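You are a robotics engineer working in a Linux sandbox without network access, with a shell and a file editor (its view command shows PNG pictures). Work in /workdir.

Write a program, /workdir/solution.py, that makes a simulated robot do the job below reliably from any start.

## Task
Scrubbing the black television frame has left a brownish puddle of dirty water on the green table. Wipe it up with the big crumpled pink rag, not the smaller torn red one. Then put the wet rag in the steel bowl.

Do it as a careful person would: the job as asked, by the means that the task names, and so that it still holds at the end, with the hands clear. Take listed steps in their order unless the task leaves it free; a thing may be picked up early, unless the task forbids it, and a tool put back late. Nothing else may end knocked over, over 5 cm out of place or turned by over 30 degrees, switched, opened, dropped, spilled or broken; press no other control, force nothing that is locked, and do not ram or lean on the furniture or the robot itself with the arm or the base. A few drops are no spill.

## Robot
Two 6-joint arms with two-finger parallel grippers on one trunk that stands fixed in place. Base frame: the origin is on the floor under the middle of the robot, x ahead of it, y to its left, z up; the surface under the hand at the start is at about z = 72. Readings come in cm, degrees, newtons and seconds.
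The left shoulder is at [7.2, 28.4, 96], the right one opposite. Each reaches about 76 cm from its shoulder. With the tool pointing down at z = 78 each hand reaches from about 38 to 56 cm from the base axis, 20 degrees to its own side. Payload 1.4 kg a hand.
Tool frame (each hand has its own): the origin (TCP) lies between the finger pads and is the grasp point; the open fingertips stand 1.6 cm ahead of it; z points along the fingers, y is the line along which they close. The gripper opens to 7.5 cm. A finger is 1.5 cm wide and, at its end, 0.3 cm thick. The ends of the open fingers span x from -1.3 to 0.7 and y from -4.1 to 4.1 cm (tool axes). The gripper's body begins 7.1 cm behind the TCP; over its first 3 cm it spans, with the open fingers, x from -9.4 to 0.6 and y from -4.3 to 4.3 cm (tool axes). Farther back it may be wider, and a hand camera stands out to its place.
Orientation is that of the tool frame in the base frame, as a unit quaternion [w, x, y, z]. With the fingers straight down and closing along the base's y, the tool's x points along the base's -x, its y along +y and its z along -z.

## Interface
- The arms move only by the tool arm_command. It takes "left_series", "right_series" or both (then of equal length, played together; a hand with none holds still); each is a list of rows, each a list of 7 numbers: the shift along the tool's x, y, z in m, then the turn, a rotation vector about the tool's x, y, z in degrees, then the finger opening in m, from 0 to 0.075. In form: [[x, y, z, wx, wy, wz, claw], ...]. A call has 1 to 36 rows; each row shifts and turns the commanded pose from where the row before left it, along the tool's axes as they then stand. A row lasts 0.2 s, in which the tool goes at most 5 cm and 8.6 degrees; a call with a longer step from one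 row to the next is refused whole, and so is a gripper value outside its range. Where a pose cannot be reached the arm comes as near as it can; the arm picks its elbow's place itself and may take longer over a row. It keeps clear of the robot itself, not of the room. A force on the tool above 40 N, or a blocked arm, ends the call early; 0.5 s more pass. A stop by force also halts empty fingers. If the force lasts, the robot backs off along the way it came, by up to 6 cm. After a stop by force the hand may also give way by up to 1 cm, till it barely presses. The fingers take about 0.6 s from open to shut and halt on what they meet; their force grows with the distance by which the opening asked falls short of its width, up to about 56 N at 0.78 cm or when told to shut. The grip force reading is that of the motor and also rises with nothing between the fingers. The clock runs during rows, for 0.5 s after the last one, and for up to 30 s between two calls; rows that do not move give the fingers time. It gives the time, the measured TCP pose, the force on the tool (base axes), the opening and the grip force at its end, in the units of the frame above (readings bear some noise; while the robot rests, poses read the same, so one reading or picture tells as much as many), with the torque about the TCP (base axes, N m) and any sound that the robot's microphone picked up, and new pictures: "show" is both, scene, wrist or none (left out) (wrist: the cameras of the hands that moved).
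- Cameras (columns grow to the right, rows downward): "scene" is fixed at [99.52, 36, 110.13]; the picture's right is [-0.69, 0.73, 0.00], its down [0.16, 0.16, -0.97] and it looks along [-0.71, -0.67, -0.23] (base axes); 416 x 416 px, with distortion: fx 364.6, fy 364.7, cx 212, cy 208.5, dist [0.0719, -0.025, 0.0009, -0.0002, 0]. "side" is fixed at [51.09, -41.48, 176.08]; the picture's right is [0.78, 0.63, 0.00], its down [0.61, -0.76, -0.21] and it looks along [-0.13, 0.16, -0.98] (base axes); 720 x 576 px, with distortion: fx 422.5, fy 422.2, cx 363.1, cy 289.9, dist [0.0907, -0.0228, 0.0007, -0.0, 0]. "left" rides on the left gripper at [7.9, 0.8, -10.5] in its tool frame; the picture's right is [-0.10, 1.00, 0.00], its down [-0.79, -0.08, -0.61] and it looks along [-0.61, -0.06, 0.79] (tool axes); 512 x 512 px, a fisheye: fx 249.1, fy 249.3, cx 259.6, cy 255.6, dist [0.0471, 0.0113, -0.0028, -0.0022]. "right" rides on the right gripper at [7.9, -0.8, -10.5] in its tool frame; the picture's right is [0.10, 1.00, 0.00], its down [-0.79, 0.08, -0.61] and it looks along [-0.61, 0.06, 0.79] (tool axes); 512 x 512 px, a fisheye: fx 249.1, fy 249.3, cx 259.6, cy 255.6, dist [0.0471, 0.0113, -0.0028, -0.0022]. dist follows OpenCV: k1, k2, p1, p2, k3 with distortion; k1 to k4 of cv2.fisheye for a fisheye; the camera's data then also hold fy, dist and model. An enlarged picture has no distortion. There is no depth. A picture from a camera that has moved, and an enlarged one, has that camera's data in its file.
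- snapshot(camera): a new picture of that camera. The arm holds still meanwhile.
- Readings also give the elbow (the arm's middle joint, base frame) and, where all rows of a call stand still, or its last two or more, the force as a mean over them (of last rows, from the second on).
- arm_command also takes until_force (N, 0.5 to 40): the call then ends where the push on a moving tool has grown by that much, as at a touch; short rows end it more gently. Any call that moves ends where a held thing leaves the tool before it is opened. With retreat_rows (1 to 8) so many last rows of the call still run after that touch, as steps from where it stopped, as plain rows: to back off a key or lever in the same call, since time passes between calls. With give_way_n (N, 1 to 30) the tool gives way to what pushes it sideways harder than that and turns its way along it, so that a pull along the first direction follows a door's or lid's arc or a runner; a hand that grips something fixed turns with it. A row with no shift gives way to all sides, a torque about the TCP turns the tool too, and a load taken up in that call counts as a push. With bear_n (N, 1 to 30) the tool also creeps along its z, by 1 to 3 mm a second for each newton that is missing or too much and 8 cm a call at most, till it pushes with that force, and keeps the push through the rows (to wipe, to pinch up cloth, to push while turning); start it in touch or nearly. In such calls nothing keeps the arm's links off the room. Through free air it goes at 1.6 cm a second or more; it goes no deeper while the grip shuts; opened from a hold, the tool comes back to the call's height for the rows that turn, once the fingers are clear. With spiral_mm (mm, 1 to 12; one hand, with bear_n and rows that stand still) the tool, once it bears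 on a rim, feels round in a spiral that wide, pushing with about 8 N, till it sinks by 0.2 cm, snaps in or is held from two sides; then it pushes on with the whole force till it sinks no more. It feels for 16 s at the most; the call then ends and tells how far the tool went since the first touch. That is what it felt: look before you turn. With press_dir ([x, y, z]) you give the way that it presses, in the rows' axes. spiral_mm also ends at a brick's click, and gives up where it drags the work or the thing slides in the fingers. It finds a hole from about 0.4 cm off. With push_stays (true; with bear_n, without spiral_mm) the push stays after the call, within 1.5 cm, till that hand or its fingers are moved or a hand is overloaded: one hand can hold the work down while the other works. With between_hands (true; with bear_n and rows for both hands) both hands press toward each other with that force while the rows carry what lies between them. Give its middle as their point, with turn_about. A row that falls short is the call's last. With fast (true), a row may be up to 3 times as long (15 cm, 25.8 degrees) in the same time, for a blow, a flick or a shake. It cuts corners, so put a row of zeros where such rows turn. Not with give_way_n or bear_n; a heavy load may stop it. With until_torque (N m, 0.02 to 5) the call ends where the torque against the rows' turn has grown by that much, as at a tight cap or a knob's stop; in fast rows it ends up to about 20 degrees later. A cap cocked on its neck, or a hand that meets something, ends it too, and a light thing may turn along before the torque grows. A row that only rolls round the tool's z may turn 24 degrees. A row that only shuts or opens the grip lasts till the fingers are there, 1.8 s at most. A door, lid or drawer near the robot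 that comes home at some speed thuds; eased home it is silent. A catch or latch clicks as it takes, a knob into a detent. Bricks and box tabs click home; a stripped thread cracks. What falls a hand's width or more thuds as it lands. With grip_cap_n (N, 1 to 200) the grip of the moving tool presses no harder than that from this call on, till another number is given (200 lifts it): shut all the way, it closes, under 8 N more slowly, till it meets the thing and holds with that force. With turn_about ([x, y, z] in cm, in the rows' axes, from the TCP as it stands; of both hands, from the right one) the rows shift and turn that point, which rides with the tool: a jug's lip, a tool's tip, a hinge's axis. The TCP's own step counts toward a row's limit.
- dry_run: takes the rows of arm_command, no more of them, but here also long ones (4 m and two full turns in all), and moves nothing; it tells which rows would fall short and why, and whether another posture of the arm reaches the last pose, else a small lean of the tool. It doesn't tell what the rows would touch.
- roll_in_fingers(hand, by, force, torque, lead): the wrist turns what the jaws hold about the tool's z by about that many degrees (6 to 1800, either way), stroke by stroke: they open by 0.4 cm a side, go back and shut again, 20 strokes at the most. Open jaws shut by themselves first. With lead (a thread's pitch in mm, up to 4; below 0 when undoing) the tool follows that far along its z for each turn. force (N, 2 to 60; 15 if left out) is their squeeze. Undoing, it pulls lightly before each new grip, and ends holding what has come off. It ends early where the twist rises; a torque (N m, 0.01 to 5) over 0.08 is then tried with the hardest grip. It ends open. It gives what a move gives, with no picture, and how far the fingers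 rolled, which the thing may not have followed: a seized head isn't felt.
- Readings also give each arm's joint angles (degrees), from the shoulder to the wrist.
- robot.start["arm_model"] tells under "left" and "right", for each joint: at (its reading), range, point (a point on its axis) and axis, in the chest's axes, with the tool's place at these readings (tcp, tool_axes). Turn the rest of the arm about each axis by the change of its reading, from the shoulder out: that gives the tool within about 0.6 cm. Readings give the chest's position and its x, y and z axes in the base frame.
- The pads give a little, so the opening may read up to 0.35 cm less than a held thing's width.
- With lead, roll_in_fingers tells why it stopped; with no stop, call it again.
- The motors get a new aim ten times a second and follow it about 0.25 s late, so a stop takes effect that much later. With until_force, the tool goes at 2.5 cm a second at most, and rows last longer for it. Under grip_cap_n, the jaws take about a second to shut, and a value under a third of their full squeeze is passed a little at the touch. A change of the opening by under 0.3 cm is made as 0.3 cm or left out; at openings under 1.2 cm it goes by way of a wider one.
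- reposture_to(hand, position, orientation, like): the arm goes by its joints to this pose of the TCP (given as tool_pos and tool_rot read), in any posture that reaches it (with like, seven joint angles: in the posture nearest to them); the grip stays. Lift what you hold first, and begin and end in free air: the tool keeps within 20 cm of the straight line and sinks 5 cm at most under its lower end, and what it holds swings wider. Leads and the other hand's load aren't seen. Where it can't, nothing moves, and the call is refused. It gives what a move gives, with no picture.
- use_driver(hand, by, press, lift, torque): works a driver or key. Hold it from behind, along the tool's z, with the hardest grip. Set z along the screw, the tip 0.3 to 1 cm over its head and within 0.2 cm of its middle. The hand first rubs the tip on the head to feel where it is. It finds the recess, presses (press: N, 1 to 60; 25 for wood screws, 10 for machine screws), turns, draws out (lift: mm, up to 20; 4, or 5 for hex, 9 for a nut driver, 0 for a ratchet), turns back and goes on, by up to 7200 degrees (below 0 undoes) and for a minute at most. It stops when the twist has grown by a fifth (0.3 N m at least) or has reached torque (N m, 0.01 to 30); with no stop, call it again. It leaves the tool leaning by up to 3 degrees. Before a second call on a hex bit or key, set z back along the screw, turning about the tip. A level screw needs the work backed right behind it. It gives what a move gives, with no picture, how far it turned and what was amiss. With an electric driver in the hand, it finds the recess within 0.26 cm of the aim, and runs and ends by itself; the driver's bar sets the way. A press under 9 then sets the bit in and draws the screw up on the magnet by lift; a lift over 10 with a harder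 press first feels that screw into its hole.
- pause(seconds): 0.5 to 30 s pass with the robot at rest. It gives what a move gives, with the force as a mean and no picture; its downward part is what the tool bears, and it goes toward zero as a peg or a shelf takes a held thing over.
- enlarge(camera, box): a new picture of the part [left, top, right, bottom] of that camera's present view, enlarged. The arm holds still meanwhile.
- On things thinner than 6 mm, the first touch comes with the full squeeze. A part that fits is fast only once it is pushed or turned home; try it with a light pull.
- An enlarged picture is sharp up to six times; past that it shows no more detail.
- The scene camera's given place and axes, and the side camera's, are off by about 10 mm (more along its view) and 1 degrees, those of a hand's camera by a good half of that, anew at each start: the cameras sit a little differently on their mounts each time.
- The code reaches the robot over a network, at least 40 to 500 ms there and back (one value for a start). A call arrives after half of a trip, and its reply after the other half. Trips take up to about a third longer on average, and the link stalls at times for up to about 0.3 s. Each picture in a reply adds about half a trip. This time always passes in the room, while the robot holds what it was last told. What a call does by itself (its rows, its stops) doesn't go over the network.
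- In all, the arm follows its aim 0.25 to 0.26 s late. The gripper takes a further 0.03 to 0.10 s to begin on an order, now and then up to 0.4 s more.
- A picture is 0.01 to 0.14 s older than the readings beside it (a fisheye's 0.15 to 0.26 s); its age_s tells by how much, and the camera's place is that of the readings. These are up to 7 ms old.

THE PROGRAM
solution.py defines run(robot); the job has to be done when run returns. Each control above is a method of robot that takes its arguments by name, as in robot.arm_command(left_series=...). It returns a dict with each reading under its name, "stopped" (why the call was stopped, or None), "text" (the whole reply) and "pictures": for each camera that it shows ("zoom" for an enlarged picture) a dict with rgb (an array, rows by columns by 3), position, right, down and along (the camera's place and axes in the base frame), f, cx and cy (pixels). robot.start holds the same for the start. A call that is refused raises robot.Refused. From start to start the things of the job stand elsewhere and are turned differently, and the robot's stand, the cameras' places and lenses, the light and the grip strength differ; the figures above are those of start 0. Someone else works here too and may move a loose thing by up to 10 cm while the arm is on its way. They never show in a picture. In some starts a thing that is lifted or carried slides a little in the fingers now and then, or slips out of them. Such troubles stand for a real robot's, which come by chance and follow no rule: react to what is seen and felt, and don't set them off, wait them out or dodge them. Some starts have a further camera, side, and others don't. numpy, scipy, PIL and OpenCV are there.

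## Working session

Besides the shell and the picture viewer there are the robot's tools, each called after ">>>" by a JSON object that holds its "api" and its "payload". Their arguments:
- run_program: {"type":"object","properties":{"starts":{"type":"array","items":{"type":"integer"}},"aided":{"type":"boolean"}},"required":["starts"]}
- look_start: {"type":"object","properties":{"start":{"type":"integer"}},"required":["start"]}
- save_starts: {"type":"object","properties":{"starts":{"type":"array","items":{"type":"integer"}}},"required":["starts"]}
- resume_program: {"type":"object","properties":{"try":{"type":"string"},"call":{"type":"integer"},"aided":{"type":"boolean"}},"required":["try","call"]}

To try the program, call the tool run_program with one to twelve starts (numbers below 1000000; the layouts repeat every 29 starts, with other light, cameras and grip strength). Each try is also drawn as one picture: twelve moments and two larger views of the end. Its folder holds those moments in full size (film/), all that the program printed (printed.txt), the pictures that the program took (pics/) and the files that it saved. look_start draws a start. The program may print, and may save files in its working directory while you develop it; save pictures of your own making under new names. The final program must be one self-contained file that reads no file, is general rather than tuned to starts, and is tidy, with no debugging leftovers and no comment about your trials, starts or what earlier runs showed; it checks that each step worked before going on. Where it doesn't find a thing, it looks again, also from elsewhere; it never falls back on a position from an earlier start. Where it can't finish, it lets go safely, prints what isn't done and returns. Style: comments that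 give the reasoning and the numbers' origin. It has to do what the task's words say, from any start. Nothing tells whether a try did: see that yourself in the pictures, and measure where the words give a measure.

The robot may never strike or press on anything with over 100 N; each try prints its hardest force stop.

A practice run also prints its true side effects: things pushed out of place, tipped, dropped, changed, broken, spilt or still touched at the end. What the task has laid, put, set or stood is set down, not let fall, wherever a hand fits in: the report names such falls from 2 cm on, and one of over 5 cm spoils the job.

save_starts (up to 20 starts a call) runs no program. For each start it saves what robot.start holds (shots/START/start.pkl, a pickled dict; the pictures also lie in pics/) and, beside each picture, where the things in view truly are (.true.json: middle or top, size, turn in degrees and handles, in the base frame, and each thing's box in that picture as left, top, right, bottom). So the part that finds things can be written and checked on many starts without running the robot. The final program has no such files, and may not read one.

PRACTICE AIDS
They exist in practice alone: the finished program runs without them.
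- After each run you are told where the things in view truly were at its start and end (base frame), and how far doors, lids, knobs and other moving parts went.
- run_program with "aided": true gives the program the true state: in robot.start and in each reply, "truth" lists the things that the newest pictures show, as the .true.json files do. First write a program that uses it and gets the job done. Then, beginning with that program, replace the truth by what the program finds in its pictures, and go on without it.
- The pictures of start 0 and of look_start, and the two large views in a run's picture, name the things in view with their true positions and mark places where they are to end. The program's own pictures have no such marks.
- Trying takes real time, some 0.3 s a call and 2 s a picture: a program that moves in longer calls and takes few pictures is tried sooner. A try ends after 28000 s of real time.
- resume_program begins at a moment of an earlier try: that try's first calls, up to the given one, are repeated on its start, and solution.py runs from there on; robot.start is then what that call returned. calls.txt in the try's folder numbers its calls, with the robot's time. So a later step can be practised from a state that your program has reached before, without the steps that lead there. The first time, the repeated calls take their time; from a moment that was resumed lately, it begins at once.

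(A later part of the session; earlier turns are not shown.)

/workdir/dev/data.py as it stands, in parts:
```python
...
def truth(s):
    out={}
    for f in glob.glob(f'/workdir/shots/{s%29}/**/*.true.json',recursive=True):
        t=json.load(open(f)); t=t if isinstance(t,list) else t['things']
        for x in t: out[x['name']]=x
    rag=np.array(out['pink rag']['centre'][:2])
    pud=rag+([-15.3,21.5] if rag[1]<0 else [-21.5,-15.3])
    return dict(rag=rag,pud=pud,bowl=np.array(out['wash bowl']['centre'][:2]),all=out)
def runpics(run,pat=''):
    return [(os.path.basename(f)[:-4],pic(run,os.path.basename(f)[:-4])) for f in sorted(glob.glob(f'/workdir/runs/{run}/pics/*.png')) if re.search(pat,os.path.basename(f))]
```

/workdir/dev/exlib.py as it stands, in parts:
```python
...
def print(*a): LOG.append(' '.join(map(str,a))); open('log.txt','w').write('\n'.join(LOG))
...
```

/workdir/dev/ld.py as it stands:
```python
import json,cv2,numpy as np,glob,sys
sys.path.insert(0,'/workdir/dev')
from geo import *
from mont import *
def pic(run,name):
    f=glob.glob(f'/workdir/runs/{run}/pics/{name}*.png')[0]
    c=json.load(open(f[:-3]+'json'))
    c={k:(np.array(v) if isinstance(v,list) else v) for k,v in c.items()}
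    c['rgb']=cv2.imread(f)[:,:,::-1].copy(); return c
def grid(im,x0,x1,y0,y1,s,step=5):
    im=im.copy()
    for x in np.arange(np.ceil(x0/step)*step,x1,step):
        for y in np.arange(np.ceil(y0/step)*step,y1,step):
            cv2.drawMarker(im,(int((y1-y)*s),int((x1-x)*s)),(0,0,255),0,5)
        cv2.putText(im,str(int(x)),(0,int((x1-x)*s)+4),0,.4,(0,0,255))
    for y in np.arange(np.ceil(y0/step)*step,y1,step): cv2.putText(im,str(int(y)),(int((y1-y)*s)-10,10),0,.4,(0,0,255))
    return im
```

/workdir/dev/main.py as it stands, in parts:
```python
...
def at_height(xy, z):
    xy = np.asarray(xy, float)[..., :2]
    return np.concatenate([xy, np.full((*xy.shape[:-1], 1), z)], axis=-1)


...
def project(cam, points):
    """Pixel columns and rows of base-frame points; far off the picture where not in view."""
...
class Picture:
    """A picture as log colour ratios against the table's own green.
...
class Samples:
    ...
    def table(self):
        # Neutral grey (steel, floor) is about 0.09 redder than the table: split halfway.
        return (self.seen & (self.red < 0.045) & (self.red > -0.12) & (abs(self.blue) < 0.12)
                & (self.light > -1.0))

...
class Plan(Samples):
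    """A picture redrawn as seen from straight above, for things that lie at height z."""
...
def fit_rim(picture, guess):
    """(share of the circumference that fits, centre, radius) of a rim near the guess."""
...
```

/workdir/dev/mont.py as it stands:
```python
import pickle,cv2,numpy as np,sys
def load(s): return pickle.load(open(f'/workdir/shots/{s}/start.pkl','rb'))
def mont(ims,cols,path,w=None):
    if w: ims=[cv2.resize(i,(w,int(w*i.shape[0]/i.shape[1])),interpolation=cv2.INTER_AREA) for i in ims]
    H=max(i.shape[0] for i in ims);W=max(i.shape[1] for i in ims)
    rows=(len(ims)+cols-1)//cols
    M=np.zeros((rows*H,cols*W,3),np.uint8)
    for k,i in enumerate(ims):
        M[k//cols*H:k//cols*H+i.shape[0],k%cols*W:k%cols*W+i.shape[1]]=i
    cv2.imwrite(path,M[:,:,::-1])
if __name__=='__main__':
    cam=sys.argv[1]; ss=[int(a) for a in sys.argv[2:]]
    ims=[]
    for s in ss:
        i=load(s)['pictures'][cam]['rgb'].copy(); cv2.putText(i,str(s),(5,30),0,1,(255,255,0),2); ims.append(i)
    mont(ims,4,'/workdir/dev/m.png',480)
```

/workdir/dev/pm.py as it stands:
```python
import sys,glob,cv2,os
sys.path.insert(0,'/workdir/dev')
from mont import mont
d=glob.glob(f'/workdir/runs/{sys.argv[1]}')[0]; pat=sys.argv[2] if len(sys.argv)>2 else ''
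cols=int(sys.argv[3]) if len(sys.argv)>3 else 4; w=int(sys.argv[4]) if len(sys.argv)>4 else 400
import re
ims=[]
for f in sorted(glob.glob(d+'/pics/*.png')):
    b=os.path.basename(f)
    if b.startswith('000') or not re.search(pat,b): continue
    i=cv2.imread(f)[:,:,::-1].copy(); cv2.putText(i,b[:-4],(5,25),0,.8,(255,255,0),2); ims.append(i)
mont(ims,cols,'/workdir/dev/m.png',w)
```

View /workdir/dev/m.png

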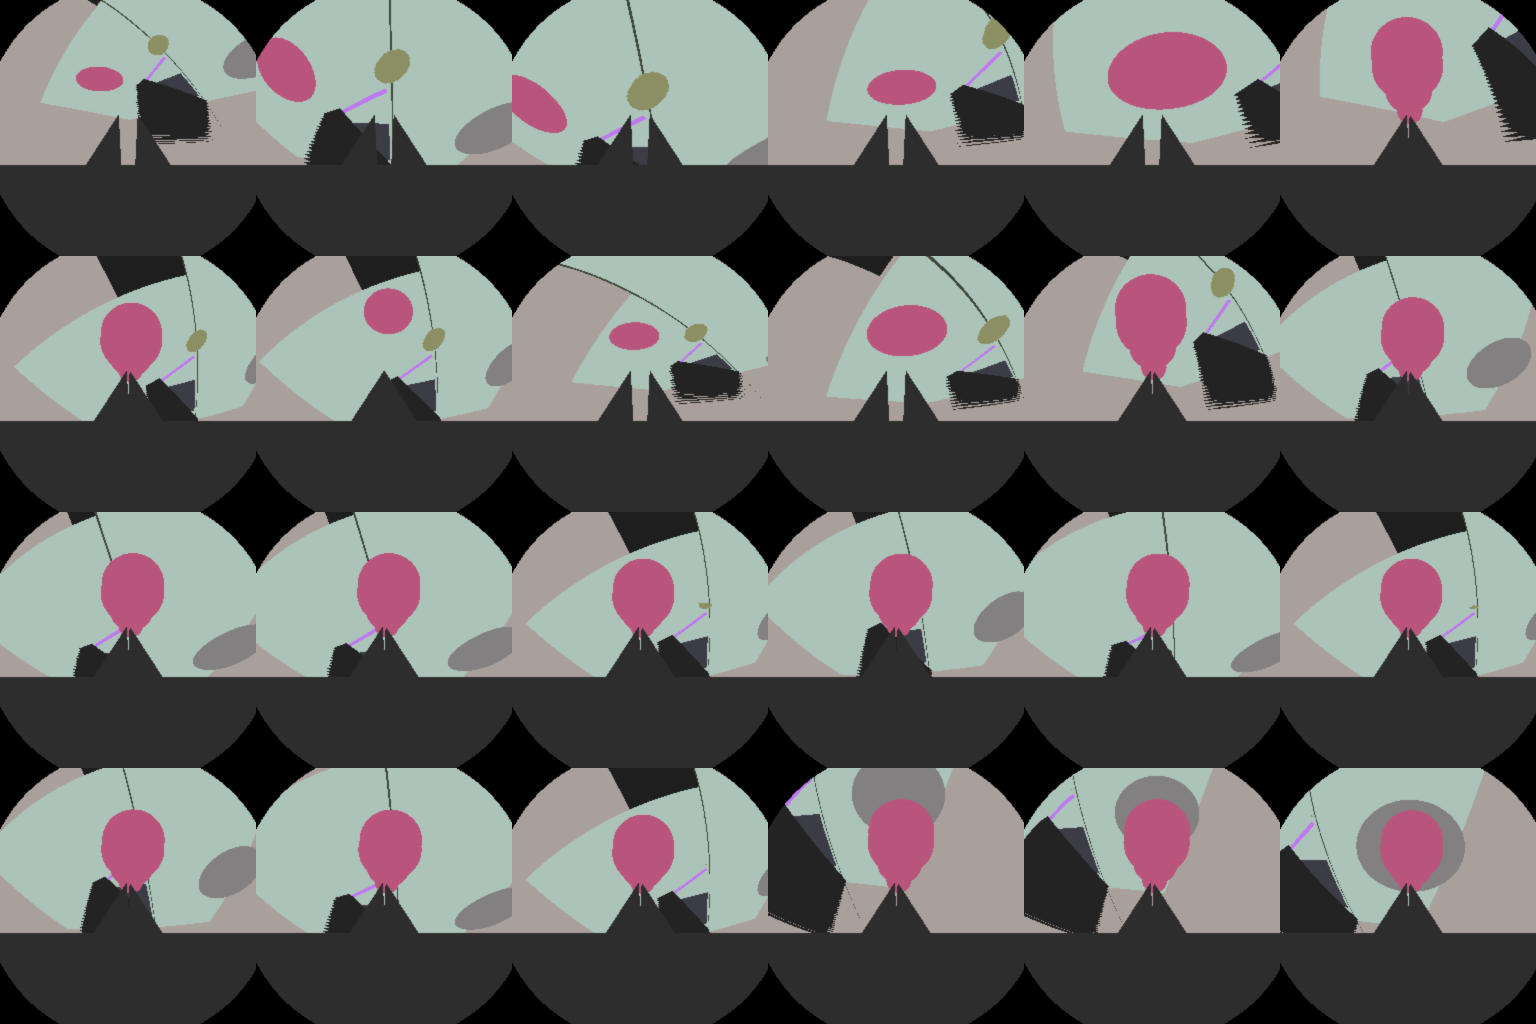

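```bash
cd /workdir && python3 dev/pm.py 012_start144 '0(23|26|28)_right' 3 512; grep -n "^holding" runs/012_start138/log.txt | tr '\n' ' '; grep -v "^   rim" runs/012_start138/log.txt | cut -c1-130 | sed -n 1,75p
```

```text
30:holding 0.83 33:holding 0.86 38:holding 0.83 62:holding 0.74 67:holding 0.83 85:holding 0.94 90:holding 0.86 109:holding 0.8 112:holding 0.69 116:holding 0.91 120:holding 0.86 134:holding 0.97 148:holding 0.91 162:holding 0.94 167:holding 1.0 181:holding 0.94 186:holding 0.86 200:holding 0.86 205:holding 0.86 219:holding 0.89 233:holding 0.83 246:holding 0.89 260:holding 0.83 265:holding 0.74 279:holding 0.83 293:holding 0.86 305:holding 0.8 319:holding 0.8 333:holding 0.8 347:holding 0.83 361:holding 0.83 375:holding 0.8 389:holding 0.8 403:holding 0.8 417:holding 0.8 bearings [69.64 50.96] [46.71 34.87] [29.36 11.59]
  r t 3.3 cmd [ 32.99 -30.    97.  ] tilt 28.0 off [ 0.02  0.27 -0.04] F [1.2, 1.7, 1.4] w 7.5 0.1
  l t 5.1 cmd [32.2  36.48 97.  ] tilt 38.0 off [0.05 0.06 0.2 ] F [3.3, 3.3, 2.8] w 1.99 0.0
bowl [26.52 12.96] shift 3.15
  l t 8.2 cmd [46.71 34.87 87.  ] tilt 10.0 off [-0.04  0.04  0.48] F [-7.6, 0.9, -1.2] w 1.99 0.0
bowl [28.71 15.06] shift 3.04
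puddle [45.82 34.72]
posture 10 -57.79 0
  l t 9.9 cmd [45.82 34.72 80.  ] tilt 10.0 off [0.42 0.17 0.62] F [1.3, 1.1, 1.4] w 1.99 0.1
  l t 11.6 cmd [45.82 34.72 87.  ] tilt 10.0 off [-0.15  0.13 -0.7 ] F [-0.5, 0.9, -2.2] w 1.99 0.0
puddle low [45.42 35.14]
water 41.12 clutter 55 6.64
  l t 14.4 cmd [53.95 44.15 87.  ] tilt 36.0 off [ 0.12 -0.31  0.54] F [-1.5, -0.5, 1.6] w 1.99 0.0
posture 38 0 0
pinch at [65.83 50.42] middle [69.55 50.61] area 308.75 spare 4.79 inset 6.3
  l t 16.9 cmd [65.83 50.42 81.  ] tilt 38.0 off [-0.04 -0.27  0.82] F [-12.5, -4.8, 0.4] w 1.99 0.1
posture 38 0 0
pinch at [65.55 50.61] middle [69.13 51.45] area 308.25 spare 4.79 inset 6.59
  l t 18.2 cmd [65.55 50.61 79.  ] tilt 38.0 off [ 0.22 -0.12  1.34] F [-0.1, -0.1, 1.9] w 1.99 0.0
  l t 20.0 cmd [65.55 50.61 71.6 ] tilt 38.0 off [1.5  0.4  3.31] F [-4.4, -1.0, 5.3] w 7.48 0.0
  l t 25.9 cmd [65.55 50.61 71.6 ] tilt 38.0 off [1.93 0.7  3.18] F [-3.8, -1.5, 4.1] w 0.45 7.5
  l t 27.9 cmd [65.08 50.44 84.  ] tilt 38.0 off [-0.33 -0.08 -1.27] F [4.3, 0.8, -2.4] w 0.43 7.0
  l t 29.7 cmd [61.77 49.3  95.  ] tilt 38.0 off [-0.08  0.03 -1.5 ] F [-4.6, -2.6, -4.4] w 0.43 6.8
holding 0.83
lookouts 16 5
  l t 34.2 cmd [50.6  15.82 95.  ] tilt 9.0 off [0.06 0.34 0.4 ] F [-1.8, 1.4, -1.3] w 0.43 7.2
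holding 0.86
view shift [50.6  15.82 95.  ] [-0.05 -2.82]
posture 10 -57.2 0
wipe at [45.42 35.14] extra 0
  l t 37.5 cmd [46.72 30.31 95.  ] tilt 10.0 off [-0.22 -0.32 -0.36] F [7.7, -0.9, 2.4] w 0.43 6.5
holding 0.83
bowl [28.94 10.93] shift 4.14
posture 10 -51.68 0
wipe at [45.42 35.14] extra 0
  l t 39.4 cmd [46.72 30.31 86.  ] tilt 10.0 off [ 0.24 -0.32  0.4 ] F [3.2, -0.1, 1.7] w 0.43 7.0
bowl [28.73 14.39] shift 3.47
posture 10 -56.25 0
wipe at [45.42 35.14] extra 0
  l t 40.6 cmd [46.72 30.31 86.  ] tilt 10.0 off [ 0.35 -0.27  0.38] F [3.8, -0.1, 2.0] w 0.43 7.1
bowl [28.5  14.05] shift 0.41
landing [46.72 30.31 86.  ]
posture 10 -56.17 0
wipe at [45.42 35.14] extra 0
  l t 42.9 cmd [45.42 35.14 77.1 ] tilt 10.0 off [ 0.4  -0.08  0.63] F [0.0, -1.6, 2.5] w 0.43 7.4
  l t 44.3 cmd [45.42 35.14 72.4 ] tilt 10.0 off [0.64 0.3  1.96] F [-2.9, -0.8, 10.4] w 0.46 8.0
  l t 52.1 cmd [43.92 35.14 72.4 ] tilt 10.0 off [4.84 0.49 1.65] F [-1.8, -3.2, 10.3] w 0.46 8.8
  l t 58.2 cmd [43.92 35.14 72.4 ] tilt 10.0 off [2.83 0.35 1.76] F [5.3, 0.4, 4.8] w 0.46 9.3
  l t 61.2 cmd [43.92 35.14 95.  ] tilt 10.0 off [-0.25  0.06 -0.7 ] F [0.1, -0.3, -2.7] w 0.43 7.4
lookouts 16 5
  l t 64.1 cmd [50.6  15.82 95.  ] tilt 9.0 off [-0.19  0.27  0.15] F [-10.0, 3.4, -4.0] w 0.43 6.8
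holding 0.74
inspect [50.6  15.82 95.  ] area 10.47 judged 0.97
posture 10 -55.34 0
wipe at [44.92 34.14] extra 0
  l t 67.4 cmd [43.63 29.31 95.  ] tilt 10.0 off [-0.08 -0.27 -0.4 ] F [6.8, -2.0, 1.6] w 0.43 6.7
holding 0.83
bowl [28.91 11.29] shift 2.79
posture 10 -51.09 0
wipe at [44.92 34.14] extra 0
  l t 69.3 cmd [43.63 29.31 86.  ] tilt 10.0 off [ 0.14 -0.24  0.39] F [-1.8, 0.0, 1.6] w 0.43 7.3
bowl [28.38 13.22] shift 2.0
landing [43.63 29.31 86.  ]
posture 10 -54.41 0
wipe at [44.92 34.14] extra 0
  l t 71.5 cmd [44.92 34.14 77.1 ] tilt 10.0 off [ 0.18 -0.18  0.3 ] F [-5.2, -0.7, 2.1] w 0.43 6.7
  l t 73.0 cmd [44.92 34.14 72.4 ] tilt 10.0 off [0.56 0.03 1.64] F [-4.7, -0.9, 9.9] w 0.46 8.0
  l t 80.8 cmd [43.42 34.14 72.4 ] tilt 10.0 off [4.56 0.98 1.52] F [-8.5, -0.3, 7.1] w 0.46 8.0
  l t 86.8 cmd [43.42 34.14 72.4 ] tilt 10.0 off [2.77 0.43 1.49] F [4.1, -1.9, 5.9] w 0.45 7.8
  l t 89.9 cmd [43.42 34.14 95.  ] tilt 10.0 off [-0.19 -0.06 -1.04] F [-0.7, -0.4, -3.7] w 0.43 7.0
lookouts 16 5
  l t 92.7 cmd [50.6  15.82 95.  ] tilt 9.0 off [-0.15  0.2   0.09] F [-9.1, 3.3, -3.2] w 0.43 6.6
holding 0.94
inspect [50.6  15.82 95.  ] area 1.17 judged 0.98
posture 10 -48.15 0
```

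View /workdir/dev/m.png

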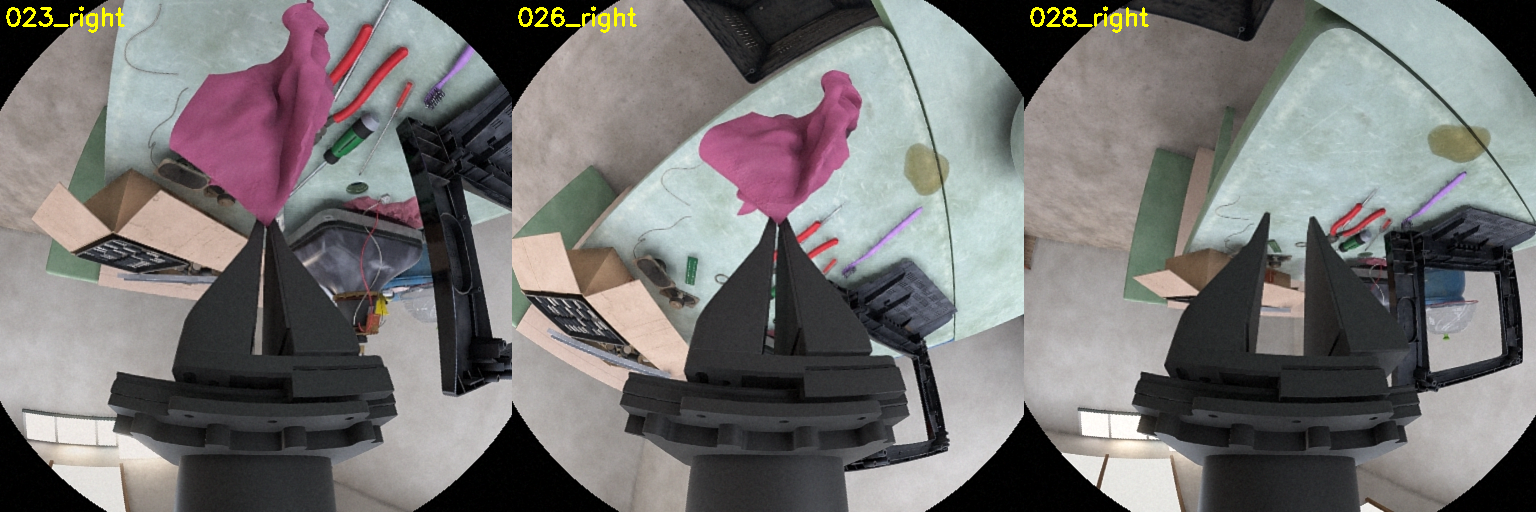

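```bash
cd /workdir && cut -c1-120 runs/012_start138/log.txt | sed -n '112,175p'; echo ...; cut -c1-120 runs/012_start138/log.txt | tail -24; ls runs/012_start138/pics/*.png | xargs -n1 basename | sed -n '22,50p' | tr '\n' ' '; cat dev/data.py
```

```text
holding 0.69
inspect [50.6  15.82 95.  ] area 0.0 judged 0.98
  l t 124.6 cmd [ 50.6   15.82 103.  ] tilt 20.0 off [0.07 0.24 0.16] F [7.8, -1.6, 2.6] w 0.43 7.1
  l t 127.6 cmd [ 27.93  13.21 103.  ] tilt 18.0 off [0.35 0.24 0.46] F [4.3, -2.5, 2.8] w 0.43 7.3
holding 0.91
   rim 0.58 [27.27  8.99] 9.97
bowl [27.27  8.99] shift 4.27
  l t 129.1 cmd [ 27.27   8.99 103.  ] tilt 18.0 off [0.19 0.38 0.24] F [1.3, 0.7, 0.3] w 0.43 7.0
holding 0.86
   rim 0.58 [26.94  8.74] 10.01
bowl [26.94  8.74] shift 0.41
posture 8 0 0
  l t 131.2 cmd [26.94  8.74 92.  ] tilt 8.0 off [0.71 0.1  0.88] F [0.7, -1.0, 2.3] w 0.43 7.4
   rim 0.64 [26.9   9.48] 10.01
   rim 0.68 [26.91  9.48] 10.0
bowl [26.91  9.48] shift 0.74
posture 8 0 0
  l t 133.1 cmd [26.91  9.48 84.  ] tilt 8.0 off [ 0.62 -0.11  1.05] F [-0.8, -1.3, 2.7] w 0.43 7.3
   rim 0.26 [29.46  7.38] 8.42
bowl [29.46  7.38] shift 3.3
  l t 135.9 cmd [ 26.91   9.48 103.  ] tilt 8.0 off [0.2  0.07 0.24] F [-2.6, 2.6, -3.6] w 0.43 6.9
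  l t 136.9 cmd [ 29.46   7.38 103.  ] tilt 18.0 off [0.06 0.18 0.28] F [-0.9, -0.4, -1.3] w 0.43 6.7
holding 0.97
   rim 0.4 [27.31  8.77] 9.84
bowl [27.31  8.77] shift 2.55
posture 8 0 0
  l t 139.0 cmd [27.31  8.77 92.  ] tilt 8.0 off [0.55 0.07 0.68] F [4.3, -2.2, 2.7] w 0.43 6.7
   rim 0.66 [26.89  9.54] 9.96
   rim 0.68 [26.89  9.53] 9.95
bowl [26.89  9.53] shift 0.87
posture 8 0 0
  l t 140.9 cmd [26.89  9.53 84.  ] tilt 8.0 off [0.54 0.02 0.86] F [-1.1, -0.1, 1.5] w 0.43 6.8
   rim 0.31 [29.29  7.46] 8.53
bowl [29.29  7.46] shift 3.18
  l t 143.8 cmd [ 26.89   9.53 103.  ] tilt 8.0 off [ 0.04  0.39 -0.06] F [-1.6, 0.3, -3.2] w 0.43 6.3
  l t 144.8 cmd [ 29.29   7.46 103.  ] tilt 18.0 off [-0.    0.27  0.05] F [3.5, -3.8, 2.5] w 0.43 7.1
holding 0.91
   rim 0.27 [27.24  8.86] 9.85
bowl [27.24  8.86] shift 2.48
posture 8 0 0
  l t 146.9 cmd [27.24  8.86 92.  ] tilt 8.0 off [0.47 0.16 0.76] F [0.0, 0.9, 1.2] w 0.43 6.4
   rim 0.64 [26.9   9.49] 10.02
   rim 0.69 [26.91  9.49] 10.0
bowl [26.91  9.49] shift 0.71
posture 8 0 0
  l t 148.8 cmd [26.91  9.49 84.  ] tilt 8.0 off [0.53 0.13 0.69] F [-1.5, 2.3, 2.9] w 0.43 7.1
   rim 0.29 [29.33  7.39] 8.58
bowl [29.33  7.39] shift 3.2
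  l t 151.7 cmd [ 26.91   9.49 103.  ] tilt 8.0 off [0.07 0.32 0.23] F [-4.6, 4.5, -5.0] w 0.43 6.8
  l t 152.7 cmd [ 29.33   7.39 103.  ] tilt 18.0 off [0.11 0.2  0.33] F [3.5, -3.2, 3.9] w 0.43 6.9
holding 0.94
SEARCH steel bowl
  l t 155.2 cmd [ 32.99  30.   103.  ] tilt 28.0 off [-0.14 -0.18  0.28] F [2.7, -1.6, 1.9] w 0.43 6.7
   rim 0.6 [28.46 11.  ] 10.92
  l t 158.0 cmd [ 28.46  11.   103.  ] tilt 18.0 off [0.06 0.56 0.37] F [-3.8, 5.5, -5.5] w 0.43 6.2
holding 1.0
   rim 0.47 [27.09  8.64] 10.19
bowl [27.09  8.64] shift 2.73
posture 8 0 0
  l t 160.1 cmd [27.09  8.64 92.  ] tilt 8.0 off [0.53 0.21 0.65] F [-0.6, 1.5, 0.4] w 0.43 6.9
   rim 0.57 [26.87  9.45] 10.0
   rim 0.63 [26.88  9.48] 9.99
bowl [26.88  9.48] shift 0.87
posture 8 0 0
...
bowl [28.87  7.65] shift 2.72
  l t 307.5 cmd [ 26.99   9.62 103.  ] tilt 8.0 off [-0.45  0.74 -0.05] F [-4.2, 4.5, -4.9] w 0.43 7.5
  l t 308.6 cmd [ 28.87   7.65 103.  ] tilt 18.0 off [-0.44  0.58 -0.01] F [1.3, 0.5, 0.0] w 0.43 7.0
holding 0.8
   rim 0.4 [27.01  8.75] 9.98
bowl [27.01  8.75] shift 2.16
posture 8 0 0
  l t 310.6 cmd [27.01  8.75 92.  ] tilt 8.0 off [-0.05  0.62  0.14] F [1.3, 0.5, 0.5] w 0.43 7.1
   rim 0.59 [26.88  9.53] 10.03
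   rim 0.61 [26.87  9.54] 10.04
bowl [26.87  9.54] shift 0.8
posture 8 0 0
  l t 312.5 cmd [26.87  9.54 84.  ] tilt 8.0 off [-0.08  0.32  0.15] F [0.2, -0.6, 2.0] w 0.43 7.0
   rim 0.32 [26.88 10.  ] 9.16
bowl [26.88 10.  ] shift 0.46
posture 8 0 0
  l t 314.4 cmd [26.88 10.   77.  ] tilt 8.0 off [0.06 0.72 0.19] F [-2.0, -0.3, 2.0] w 0.43 7.0
  l t 315.9 cmd [26.88 10.   77.  ] tilt 8.0 off [0.03 0.73 0.19] F [0.1, -0.4, 2.7] w 4.98 0.1
  l t 318.4 cmd [26.88 10.   95.  ] tilt 8.0 off [-0.25  0.77 -0.59] F [0.5, 0.1, -2.8] w 4.98 0.1
   rim 0.78 [26.85  9.45] 10.04
   rim 0.79 [26.85  9.43] 10.03
bowl [26.85  9.43] shift 0.57
in bowl 73.0 outside 0.0
  l t 320.8 cmd [32.99 30.   97.  ] tilt 28.0 off [-0.26  0.82  0.04] F [-0.1, -2.0, -0.5] w 4.98 0.1
074_left.png 077_left.png 079_left.png 082_left.png 084_left.png 087_left.png 090_left.png 092_left.png 095_left.png 098_left.png 100_left.png 103_left.png 106_left.png 108_left.png 110_left.png 112_left.png 116_left.png 118_left.png 120_left.png 123_left.png 125_left.png 128_left.png 130_left.png 133_left.png 135_left.png 137_left.png 140_left.png 143_left.png 145_left.png import json,glob,re,os,sys,pickle,numpy as np,cv2
sys.path.insert(0,'/workdir/dev')
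from ld import *
def truth(s):
    out={}
    for f in glob.glob(f'/workdir/shots/{s%29}/**/*.true.json',recursive=True):
        t=json.load(open(f)); t=t if isinstance(t,list) else t['things']
        for x in t: out[x['name']]=x
    rag=np.array(out['pink rag']['centre'][:2])
    pud=rag+([-15.3,21.5] if rag[1]<0 else [-21.5,-15.3])
    return dict(rag=rag,pud=pud,bowl=np.array(out['wash bowl']['centre'][:2]),all=out)
def runpics(run,pat=''):
    return [(os.path.basename(f)[:-4],pic(run,os.path.basename(f)[:-4])) for f in sorted(glob.glob(f'/workdir/runs/{run}/pics/*.png')) if re.search(pat,os.path.basename(f))]
```

```bash
cd /workdir && python3 dev/pm.py 012_start138 '0(77|79|82|84|87|90)_left' 3 480
```

```text
(no output)
```

View /workdir/dev/m.png

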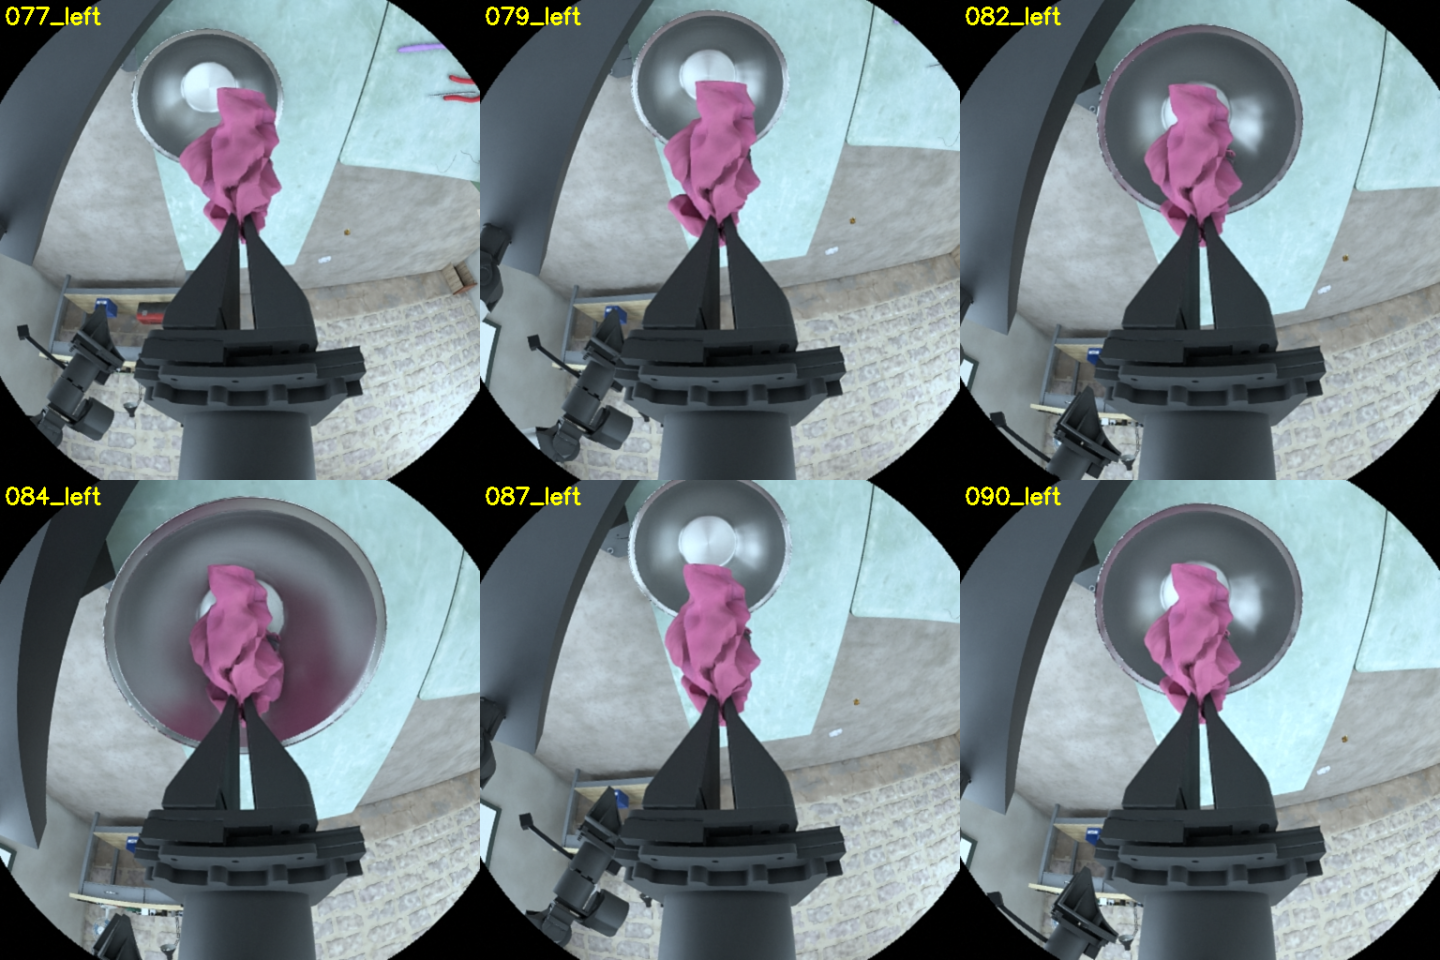

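```bash
cd /workdir && cat > /tmp/x.py <<'EOF'
import sys,importlib.util,os
sys.path.insert(0,'/workdir/dev')
from data import *
os.chdir('/tmp/mock')
sp=importlib.util.spec_from_file_location('m','/workdir/dev/main.py');M=importlib.util.module_from_spec(sp);sp.loader.exec_module(M)
ims=[]
for n,c in runpics('012_start138','0(82|84)_left'):
    P=M.Picture(c); raw=M.Picture.__new__(M.Picture)
    log=np.log(cv2.GaussianBlur(np.asarray(c['rgb']).astype('f4'),(0,0),1.)+8)
    print(n,(np.dstack([log[...,0]-log[...,1],log[...,2]-log[...,1],log[...,1]])-P.tones)[0,0])
    for nm,(v,u) in dict(table=(200,440),table2=(30,200),steel=(60,300),steel2=(150,150),floor=(200,90),floor2=(300,450)).items(): print('  ',nm,np.round(P.tones[v-3:v+3,u-3:u+3].mean((0,1)),3))
    pl=M.Plan(P,(27,9.5),18,81,12)
    u,v=M.project(c,M.at_height(pl.xy,81)); im=cv2.remap(np.asarray(c['rgb']),u.astype('f4'),v.astype('f4'),1)
    ims+= [im,np.dstack([pl.table()*255]*3).astype('u1')]
    print(M.fit_rim(P,np.array([26.9,9.5])))
mont(ims,4,'/workdir/dev/m.png',400)
EOF
python3 /tmp/x.py
```

```text
082_left [-0.17742395  0.03538466  5.3524637 ]
   table [ 0.003 -0.005  0.095]
   table2 [-0.034 -0.01  -0.264]
   steel [ 0.065  0.026 -0.952]
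   steel2 [ 0.18   0.058 -0.49 ]
   floor [ 0.108 -0.002 -0.044]
   floor2 [ 0.12  -0.013 -0.166]
(np.float64(0.6666666666666666), array([26.92516592,  9.48961463]), np.float64(9.999142172134656))
084_left [-0.11017501  0.03422245  5.312899  ]
   table [-0.069  0.01   0.174]
   table2 [-0.04   0.009 -0.259]
   steel [ 0.022  0.032 -0.651]
   steel2 [ 0.006  0.023 -0.623]
   floor [0.038 0.    0.053]
   floor2 [ 0.054 -0.015 -0.121]
(np.float64(0.2777777777777778), array([28.18068147,  8.79808125]), np.float64(8.437627507769145))
```

View /workdir/dev/m.png

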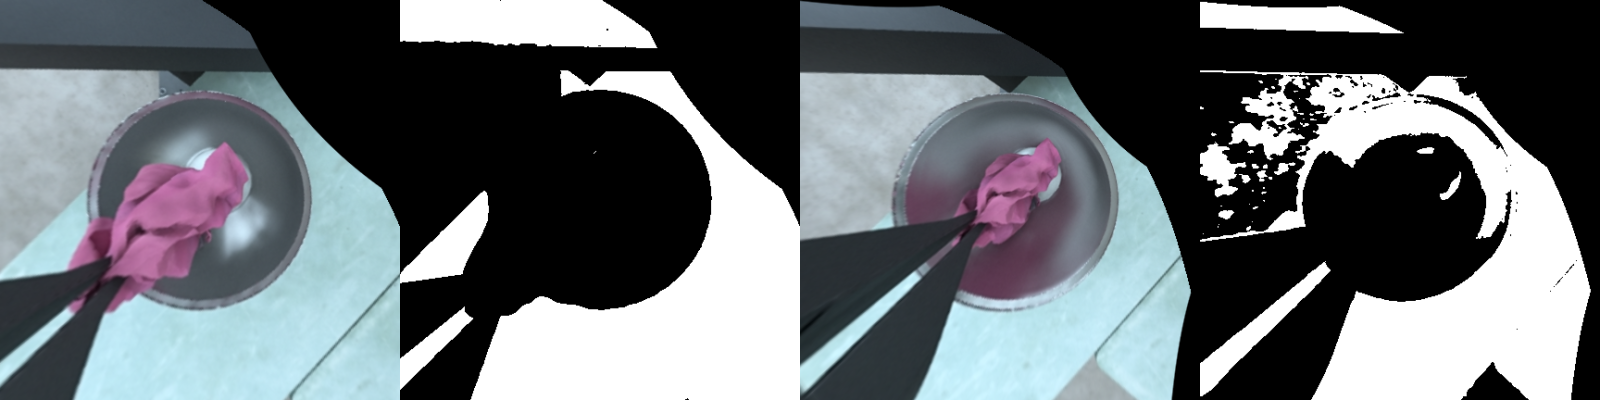

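```bash
cd /workdir && cat > dev/ref.py <<'EOF'
import sys,importlib.util,os
sys.path.insert(0,'/workdir/dev')
from data import *
os.chdir('/tmp/mock')
sp=importlib.util.spec_from_file_location('m','/workdir/dev/main.py');M=importlib.util.module_from_spec(sp);sp.loader.exec_module(M)
out={}
for d in sorted(glob.glob('/workdir/runs/01[12]_*')+glob.glob('/workdir/runs/009_*')):
    run=os.path.basename(d);R=[]
    for n,c in runpics(run,'left|right'):
        P=M.Picture.__new__(M.Picture);P.cam=c;P.eye=np.asarray(c['position'],float);P.finger_row=1e9
        log=np.log(cv2.GaussianBlur(np.asarray(c['rgb']).astype('f4'),(0,0),1.)+8);r,g,b=log.transpose(2,0,1)
        P.tones=np.dstack([r-g,b-g,g]);near=M.Plan(P,(45,0),(30,60),72,1)
        t=(near.seen&(near.light>4.3)&(abs(near.blue)<.15)&(near.red>-.3)&(near.red<-.02))
        R.append((n,np.array([near.red[t],near.blue[t],near.light[t]]),P.eye))
    out[run]=R
pickle.dump(out,open('/tmp/ref.pkl','wb'))
EOF
timeout 570 python3 dev/ref.py; cat > /tmp/y.py <<'EOF'
import pickle,numpy as np
D=pickle.load(open('/tmp/ref.pkl','rb'))
def cur(a): t=a[0]<=np.percentile(a[0],75); return np.median(a[:,t],1)
def low(a,p,w):
    t=a[0]<=np.percentile(a[0],p)+w; return np.median(a[:,t],1)
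for run,R in D.items():
    hand=max(('left','right'),key=lambda h:sum(h in n for n,_,_ in R)); R=[x for x in R if hand in x[0] and x[1].shape[1]>50]
    s=run+' '
    for f in (cur,lambda a:low(a,15,.04),lambda a:low(a,10,.05)):
        v=np.array([f(a) for _,a,_ in R]); m=np.median(v,0); d=v-m
        s+=f'| {m[0]:.3f} r{d[:,0].min():+.3f}{d[:,0].max():+.3f} b{abs(d[:,1]).max():.3f} l{d[:,2].min():+.2f}{d[:,2].max():+.2f} '
    print(s)
EOF
python3 /tmp/y.py
```

```text
009_start100 | -0.113 r-0.007+0.004 b0.010 l-0.08+0.09 | -0.112 r-0.007+0.005 b0.010 l-0.09+0.08 | -0.112 r-0.007+0.005 b0.010 l-0.09+0.09 
009_start101 | -0.078 r-0.005+0.010 b0.006 l-0.10+0.09 | -0.076 r-0.005+0.010 b0.006 l-0.08+0.08 | -0.075 r-0.006+0.009 b0.005 l-0.08+0.08 
009_start102 | -0.116 r-0.006+0.006 b0.015 l-0.14+0.09 | -0.114 r-0.007+0.005 b0.014 l-0.14+0.08 | -0.114 r-0.007+0.005 b0.014 l-0.14+0.08 
009_start104 | -0.064 r-0.013+0.004 b0.021 l-0.49+0.06 | -0.062 r-0.207+0.003 b0.142 l-0.87+0.06 | -0.061 r-0.212+0.003 b0.144 l-0.87+0.06 
009_start107 | -0.090 r-0.004+0.006 b0.019 l-0.31+0.07 | -0.088 r-0.109+0.006 b0.106 l-0.89+0.07 | -0.088 r-0.113+0.006 b0.108 l-0.89+0.07 
009_start109 | -0.090 r-0.003+0.014 b0.008 l-0.15+0.10 | -0.088 r-0.003+0.011 b0.008 l-0.15+0.10 | -0.088 r-0.003+0.012 b0.008 l-0.15+0.10 
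009_start113 | -0.116 r-0.009+0.012 b0.015 l-0.23+0.11 | -0.114 r-0.010+0.008 b0.016 l-0.23+0.11 | -0.114 r-0.010+0.009 b0.015 l-0.23+0.11 
009_start116 | -0.080 r-0.058+0.003 b0.095 l-0.77+0.12 | -0.081 r-0.162+0.006 b0.122 l-0.88+0.22 | -0.189 r-0.080+0.115 b0.114 l-0.15+0.91 
009_start117 | -0.084 r-0.006+0.010 b0.067 l-0.56+0.06 | -0.086 r-0.017+0.009 b0.075 l-0.63+0.05 | -0.084 r-0.147+0.010 b0.134 l-0.74+0.06 
009_start119 | -0.081 r-0.009+0.008 b0.066 l-0.53+0.13 | -0.078 r-0.182+0.008 b0.135 l-0.79+0.14 | -0.082 r-0.185+0.012 b0.130 l-0.82+0.23 
009_start89 | -0.083 r-0.002+0.007 b0.015 l-0.09+0.11 | -0.081 r-0.003+0.007 b0.013 l-0.09+0.11 | -0.081 r-0.003+0.007 b0.013 l-0.09+0.11 
009_start98 | -0.127 r-0.007+0.049 b0.030 l-0.33+0.07 | -0.127 r-0.014+0.004 b0.071 l-0.50+0.06 | -0.127 r-0.114+0.005 b0.108 l-0.85+0.06 
011_start100 | -0.114 r-0.007+0.026 b0.034 l-0.10+0.09 | -0.113 r-0.007+0.005 b0.010 l-0.07+0.06 | -0.113 r-0.007+0.005 b0.010 l-0.07+0.06 
011_start107 | -0.091 r-0.003+0.007 b0.018 l-0.36+0.09 | -0.089 r-0.106+0.007 b0.105 l-0.86+0.09 | -0.088 r-0.107+0.007 b0.105 l-0.88+0.09 
011_start120 | -0.140 r-0.004+0.057 b0.032 l-0.25+0.13 | -0.139 r-0.006+0.005 b0.015 l-0.11+0.12 | -0.139 r-0.006+0.005 b0.015 l-0.11+0.12 
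011_start128 | -0.097 r-0.006+0.002 b0.019 l-0.27+0.11 | -0.095 r-0.006+0.001 b0.017 l-0.26+0.11 | -0.097 r-0.140+0.004 b0.118 l-0.82+0.13 
011_start131 | -0.109 r-0.006+0.016 b0.037 l-0.13+0.09 | -0.108 r-0.006+0.008 b0.014 l-0.13+0.09 | -0.107 r-0.085+0.008 b0.099 l-0.70+0.09 
011_start132 | -0.100 r-0.007+0.005 b0.047 l-0.37+0.06 | -0.098 r-0.128+0.005 b0.112 l-0.92+0.06 | -0.098 r-0.129+0.005 b0.112 l-1.01+0.06 
011_start134 | -0.098 r-0.005+0.005 b0.014 l-0.20+0.11 | -0.096 r-0.112+0.006 b0.103 l-0.89+0.11 | -0.096 r-0.112+0.006 b0.103 l-0.89+0.11 
011_start137 | -0.059 r-0.007+0.007 b0.084 l-0.63+0.09 | -0.056 r-0.199+0.007 b0.143 l-0.88+0.08 | -0.056 r-0.203+0.007 b0.144 l-0.87+0.09 
011_start139 | -0.122 r-0.004+0.008 b0.028 l-0.13+0.08 | -0.120 r-0.005+0.005 b0.010 l-0.13+0.08 | -0.120 r-0.005+0.005 b0.010 l-0.13+0.08 
011_start140 | -0.070 r-0.013+0.005 b0.075 l-0.64+0.12 | -0.068 r-0.204+0.005 b0.138 l-0.90+0.13 | -0.067 r-0.209+0.005 b0.140 l-0.90+0.13 
011_start142 | -0.163 r-0.009+0.019 b0.014 l-0.24+0.09 | -0.163 r-0.009+0.012 b0.015 l-0.25+0.08 | -0.163 r-0.009+0.013 b0.015 l-0.25+0.08 
011_start55 | -0.108 r-0.007+0.010 b0.010 l-0.17+0.09 | -0.106 r-0.008+0.006 b0.011 l-0.16+0.09 | -0.106 r-0.124+0.003 b0.102 l-0.83+0.09 
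012_start130 | -0.080 r-0.004+0.018 b0.009 l-0.10+0.07 | -0.078 r-0.004+0.019 b0.008 l-0.10+0.07 | -0.077 r-0.004+0.019 b0.008 l-0.10+0.07 
012_start135 | -0.083 r-0.011+0.005 b0.014 l-0.28+0.11 | -0.081 r-0.155+0.005 b0.120 l-0.85+0.10 | -0.081 r-0.162+0.005 b0.122 l-0.96+0.10 
012_start138 | -0.174 r-0.036+0.065 b0.013 l-0.54+0.14 | -0.192 r-0.018+0.060 b0.034 l-0.67+0.08 | -0.192 r-0.018+0.053 b0.034 l-0.63+0.08 
012_start141 | -0.101 r-0.004+0.007 b0.047 l-0.61+0.09 | -0.100 r-0.004+0.008 b0.011 l-0.14+0.09 | -0.100 r-0.004+0.008 b0.011 l-0.14+0.10 
012_start143 | -0.079 r-0.004+0.003 b0.017 l-0.19+0.09 | -0.077 r-0.008+0.003 b0.019 l-0.23+0.10 | -0.077 r-0.014+0.004 b0.046 l-0.66+0.10 
012_start144 | -0.096 r-0.007+0.008 b0.013 l-0.11+0.16 | -0.094 r-0.007+0.008 b0.013 l-0.11+0.17 | -0.094 r-0.007+0.008 b0.013 l-0.11+0.17 
012_start147 | -0.109 r-0.004+0.011 b0.051 l-0.53+0.07 | -0.107 r-0.007+0.007 b0.017 l-0.28+0.08 | -0.107 r-0.121+0.007 b0.112 l-0.91+0.08 
012_start156 | -0.121 r-0.006+0.017 b0.050 l-0.38+0.09 | -0.121 r-0.113+0.006 b0.104 l-0.82+0.09 | -0.120 r-0.114+0.006 b0.105 l-0.85+0.10 
012_start158 | -0.096 r-0.022+0.051 b0.032 l-0.49+0.03 | -0.111 r-0.007+0.027 b0.015 l-0.15+0.03 | -0.109 r-0.009+0.019 b0.014 l-0.14+0.03 
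012_start160 | -0.113 r-0.003+0.006 b0.015 l-0.09+0.13 | -0.112 r-0.004+0.006 b0.015 l-0.08+0.13 | -0.112 r-0.003+0.006 b0.015 l-0.08+0.13 
012_start165 | -0.094 r-0.042+0.037 b0.056 l-0.56+0.05 | -0.123 r-0.011+0.031 b0.029 l-0.35+0.05 | -0.121 r-0.016+0.028 b0.033 l-0.50+0.05 
012_start171 | -0.105 r-0.003+0.005 b0.010 l-0.27+0.05 | -0.104 r-0.003+0.006 b0.010 l-0.26+0.05 | -0.104 r-0.130+0.006 b0.104 l-0.93+0.06 
```

```bash
cd /workdir && cat > /tmp/y.py <<'EOF'
import sys,importlib.util,os
sys.path.insert(0,'/workdir/dev')
from data import *
os.chdir('/tmp/mock')
sp=importlib.util.spec_from_file_location('m','/workdir/dev/main.py');M=importlib.util.module_from_spec(sp);sp.loader.exec_module(M)
D=pickle.load(open('/tmp/ref.pkl','rb'))
def cur(a): t=a[0]<=np.percentile(a[0],75); return np.median(a[:,t],1)
for run,R in D.items():
    hand=max(('left','right'),key=lambda h:sum(h in n for n,_,_ in R)); R=[x for x in R if hand in x[0]]
    n,a,_=R[2]; c=pic(run,n); T=truth(int(run.split('start')[1]))
    P=M.Picture.__new__(M.Picture);P.cam=c;P.eye=np.asarray(c['position'],float);P.finger_row=1e9
    log=np.log(cv2.GaussianBlur(np.asarray(c['rgb']).astype('f4'),(0,0),1.)+8);r,g,b=log.transpose(2,0,1)
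    P.tones=np.dstack([r-g,b-g,g]);pl=M.Plan(P,T['pud'],14,72,2); t=pl.seen&(pl.light>4.3)
    ring=np.array([np.median(x[t]) for x in (pl.red,pl.blue,pl.light)])
    v=np.array([cur(a) for _,a,_ in R if a.shape[1]>50])
    print(run,n,np.round(ring,3),'pic-ring',np.round(cur(a)-ring,3),'med-ring',np.round(np.median(v,0)-ring,3))
EOF
python3 /tmp/y.py
```

```text
009_start100 006_right [-0.112 -0.009  5.493] pic-ring [-0.002 -0.001 -0.005] med-ring [-0.001 -0.    -0.035]
009_start101 006_left [-0.08  -0.039  5.369] pic-ring [-0.001  0.003  0.006] med-ring [0.001 0.006 0.087]
009_start102 006_right [-1.150e-01 -2.000e-03  5.228e+00] pic-ring [-0.003  0.001  0.002] med-ring [-0.001  0.004 -0.021]
009_start104 006_right [-0.061 -0.03   5.381] pic-ring [-0.004  0.002  0.003] med-ring [-0.003  0.003 -0.03 ]
009_start107 006_right [-0.087 -0.015  5.299] pic-ring [-0.004 -0.002 -0.006] med-ring [-0.003  0.    -0.027]
009_start109 006_left [-0.092  0.014  5.37 ] pic-ring [-0.001  0.002  0.034] med-ring [0.002 0.004 0.025]
009_start113 006_right [-0.114  0.038  5.33 ] pic-ring [-0.003  0.001 -0.014] med-ring [-0.002 -0.003  0.029]
009_start116 006_right [-0.074 -0.037  5.444] pic-ring [-0.006  0.005 -0.031] med-ring [-0.006  0.007 -0.059]
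009_start117 006_right [-8.400e-02 -1.000e-03  5.544e+00] pic-ring [-0.003  0.    -0.036] med-ring [-0.     0.001 -0.036]
009_start119 006_right [-0.078 -0.014  5.351] pic-ring [-0.005  0.003  0.022] med-ring [-0.003  0.005  0.032]
009_start89 006_right [-0.081  0.012  5.297] pic-ring [-0.004  0.     0.012] med-ring [-0.003  0.001  0.042]
009_start98 006_right [-0.129  0.017  5.426] pic-ring [0.001 0.002 0.046] med-ring [0.002 0.001 0.047]
011_start100 006_right [-0.112 -0.009  5.496] pic-ring [-0.002 -0.002 -0.005] med-ring [-0.002  0.    -0.03 ]
011_start107 006_right [-0.087 -0.015  5.3  ] pic-ring [-0.004 -0.002 -0.006] med-ring [-0.003  0.001 -0.05 ]
011_start120 006_right [-1.390e-01  5.000e-03  5.298e+00] pic-ring [-0.001  0.006  0.034] med-ring [-0.001  0.005  0.034]
011_start128 006_right [-9.300e-02  4.000e-03  5.412e+00] pic-ring [-0.004  0.004 -0.017] med-ring [-0.003  0.003 -0.023]
011_start131 006_right [-0.109  0.009  5.181] pic-ring [-0.002  0.001  0.016] med-ring [-0.     0.005  0.006]
011_start132 006_right [-9.800e-02  3.000e-03  5.426e+00] pic-ring [-0.002  0.003  0.022] med-ring [-0.002  0.003  0.011]
011_start134 006_right [-9.400e-02  2.000e-03  5.293e+00] pic-ring [-0.004  0.005  0.012] med-ring [-0.003  0.006 -0.013]
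011_start137 006_right [-0.056 -0.061  5.41 ] pic-ring [-0.003  0.001 -0.002] med-ring [-0.003  0.004 -0.021]
011_start139 006_right [-0.12  -0.025  5.392] pic-ring [-0.003  0.003  0.01 ] med-ring [-0.001  0.004 -0.015]
011_start140 006_right [-6.800e-02 -5.000e-03  5.333e+00] pic-ring [-0.004  0.005  0.017] med-ring [-0.002  0.005  0.084]
011_start142 006_right [-0.164  0.029  5.429] pic-ring [ 0.003  0.005 -0.066] med-ring [0.001 0.001 0.011]
011_start55 006_right [-1.070e-01  2.000e-03  5.378e+00] pic-ring [-0.002  0.002 -0.031] med-ring [-0.     0.002  0.045]
012_start130 006_left [-0.081 -0.018  5.336] pic-ring [-0.001  0.003 -0.002] med-ring [ 0.001  0.006 -0.06 ]
012_start135 006_right [-0.082 -0.02   5.361] pic-ring [-0.002  0.004  0.026] med-ring [-0.002  0.004 -0.04 ]
012_start138 006_left [-0.205  0.028  5.451] pic-ring [ 0.011  0.007 -0.053] med-ring [ 0.031  0.005 -0.066]
012_start141 006_right [-9.900e-02 -4.000e-03  5.379e+00] pic-ring [-0.004  0.004  0.017] med-ring [-0.003  0.003  0.075]
012_start143 006_right [-0.076  0.021  5.416] pic-ring [-0.004  0.002  0.01 ] med-ring [-0.003  0.002  0.006]
012_start144 006_right [-0.093 -0.018  5.318] pic-ring [-0.004  0.003  0.026] med-ring [-0.003  0.005 -0.04 ]
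012_start147 006_right [-0.106 -0.02   5.381] pic-ring [-0.003  0.     0.002] med-ring [-0.003  0.002  0.034]
012_start156 006_right [-0.122  0.012  5.395] pic-ring [-0.001  0.002  0.013] med-ring [0.    0.002 0.063]
012_start158 006_right [-0.074  0.     5.57 ] pic-ring [ 0.     0.001 -0.037] med-ring [-0.022  0.007 -0.033]
012_start160 006_right [-0.112  0.019  5.302] pic-ring [-0.003  0.     0.014] med-ring [-0.002  0.003  0.005]
012_start165 006_right [-0.057  0.     5.57 ] pic-ring [-0.001  0.021 -0.257] med-ring [-0.036  0.02  -0.052]
012_start171 006_right [-0.101 -0.028  5.311] pic-ring [-0.003 -0.001  0.002] med-ring [-0.004  0.003  0.135]
```

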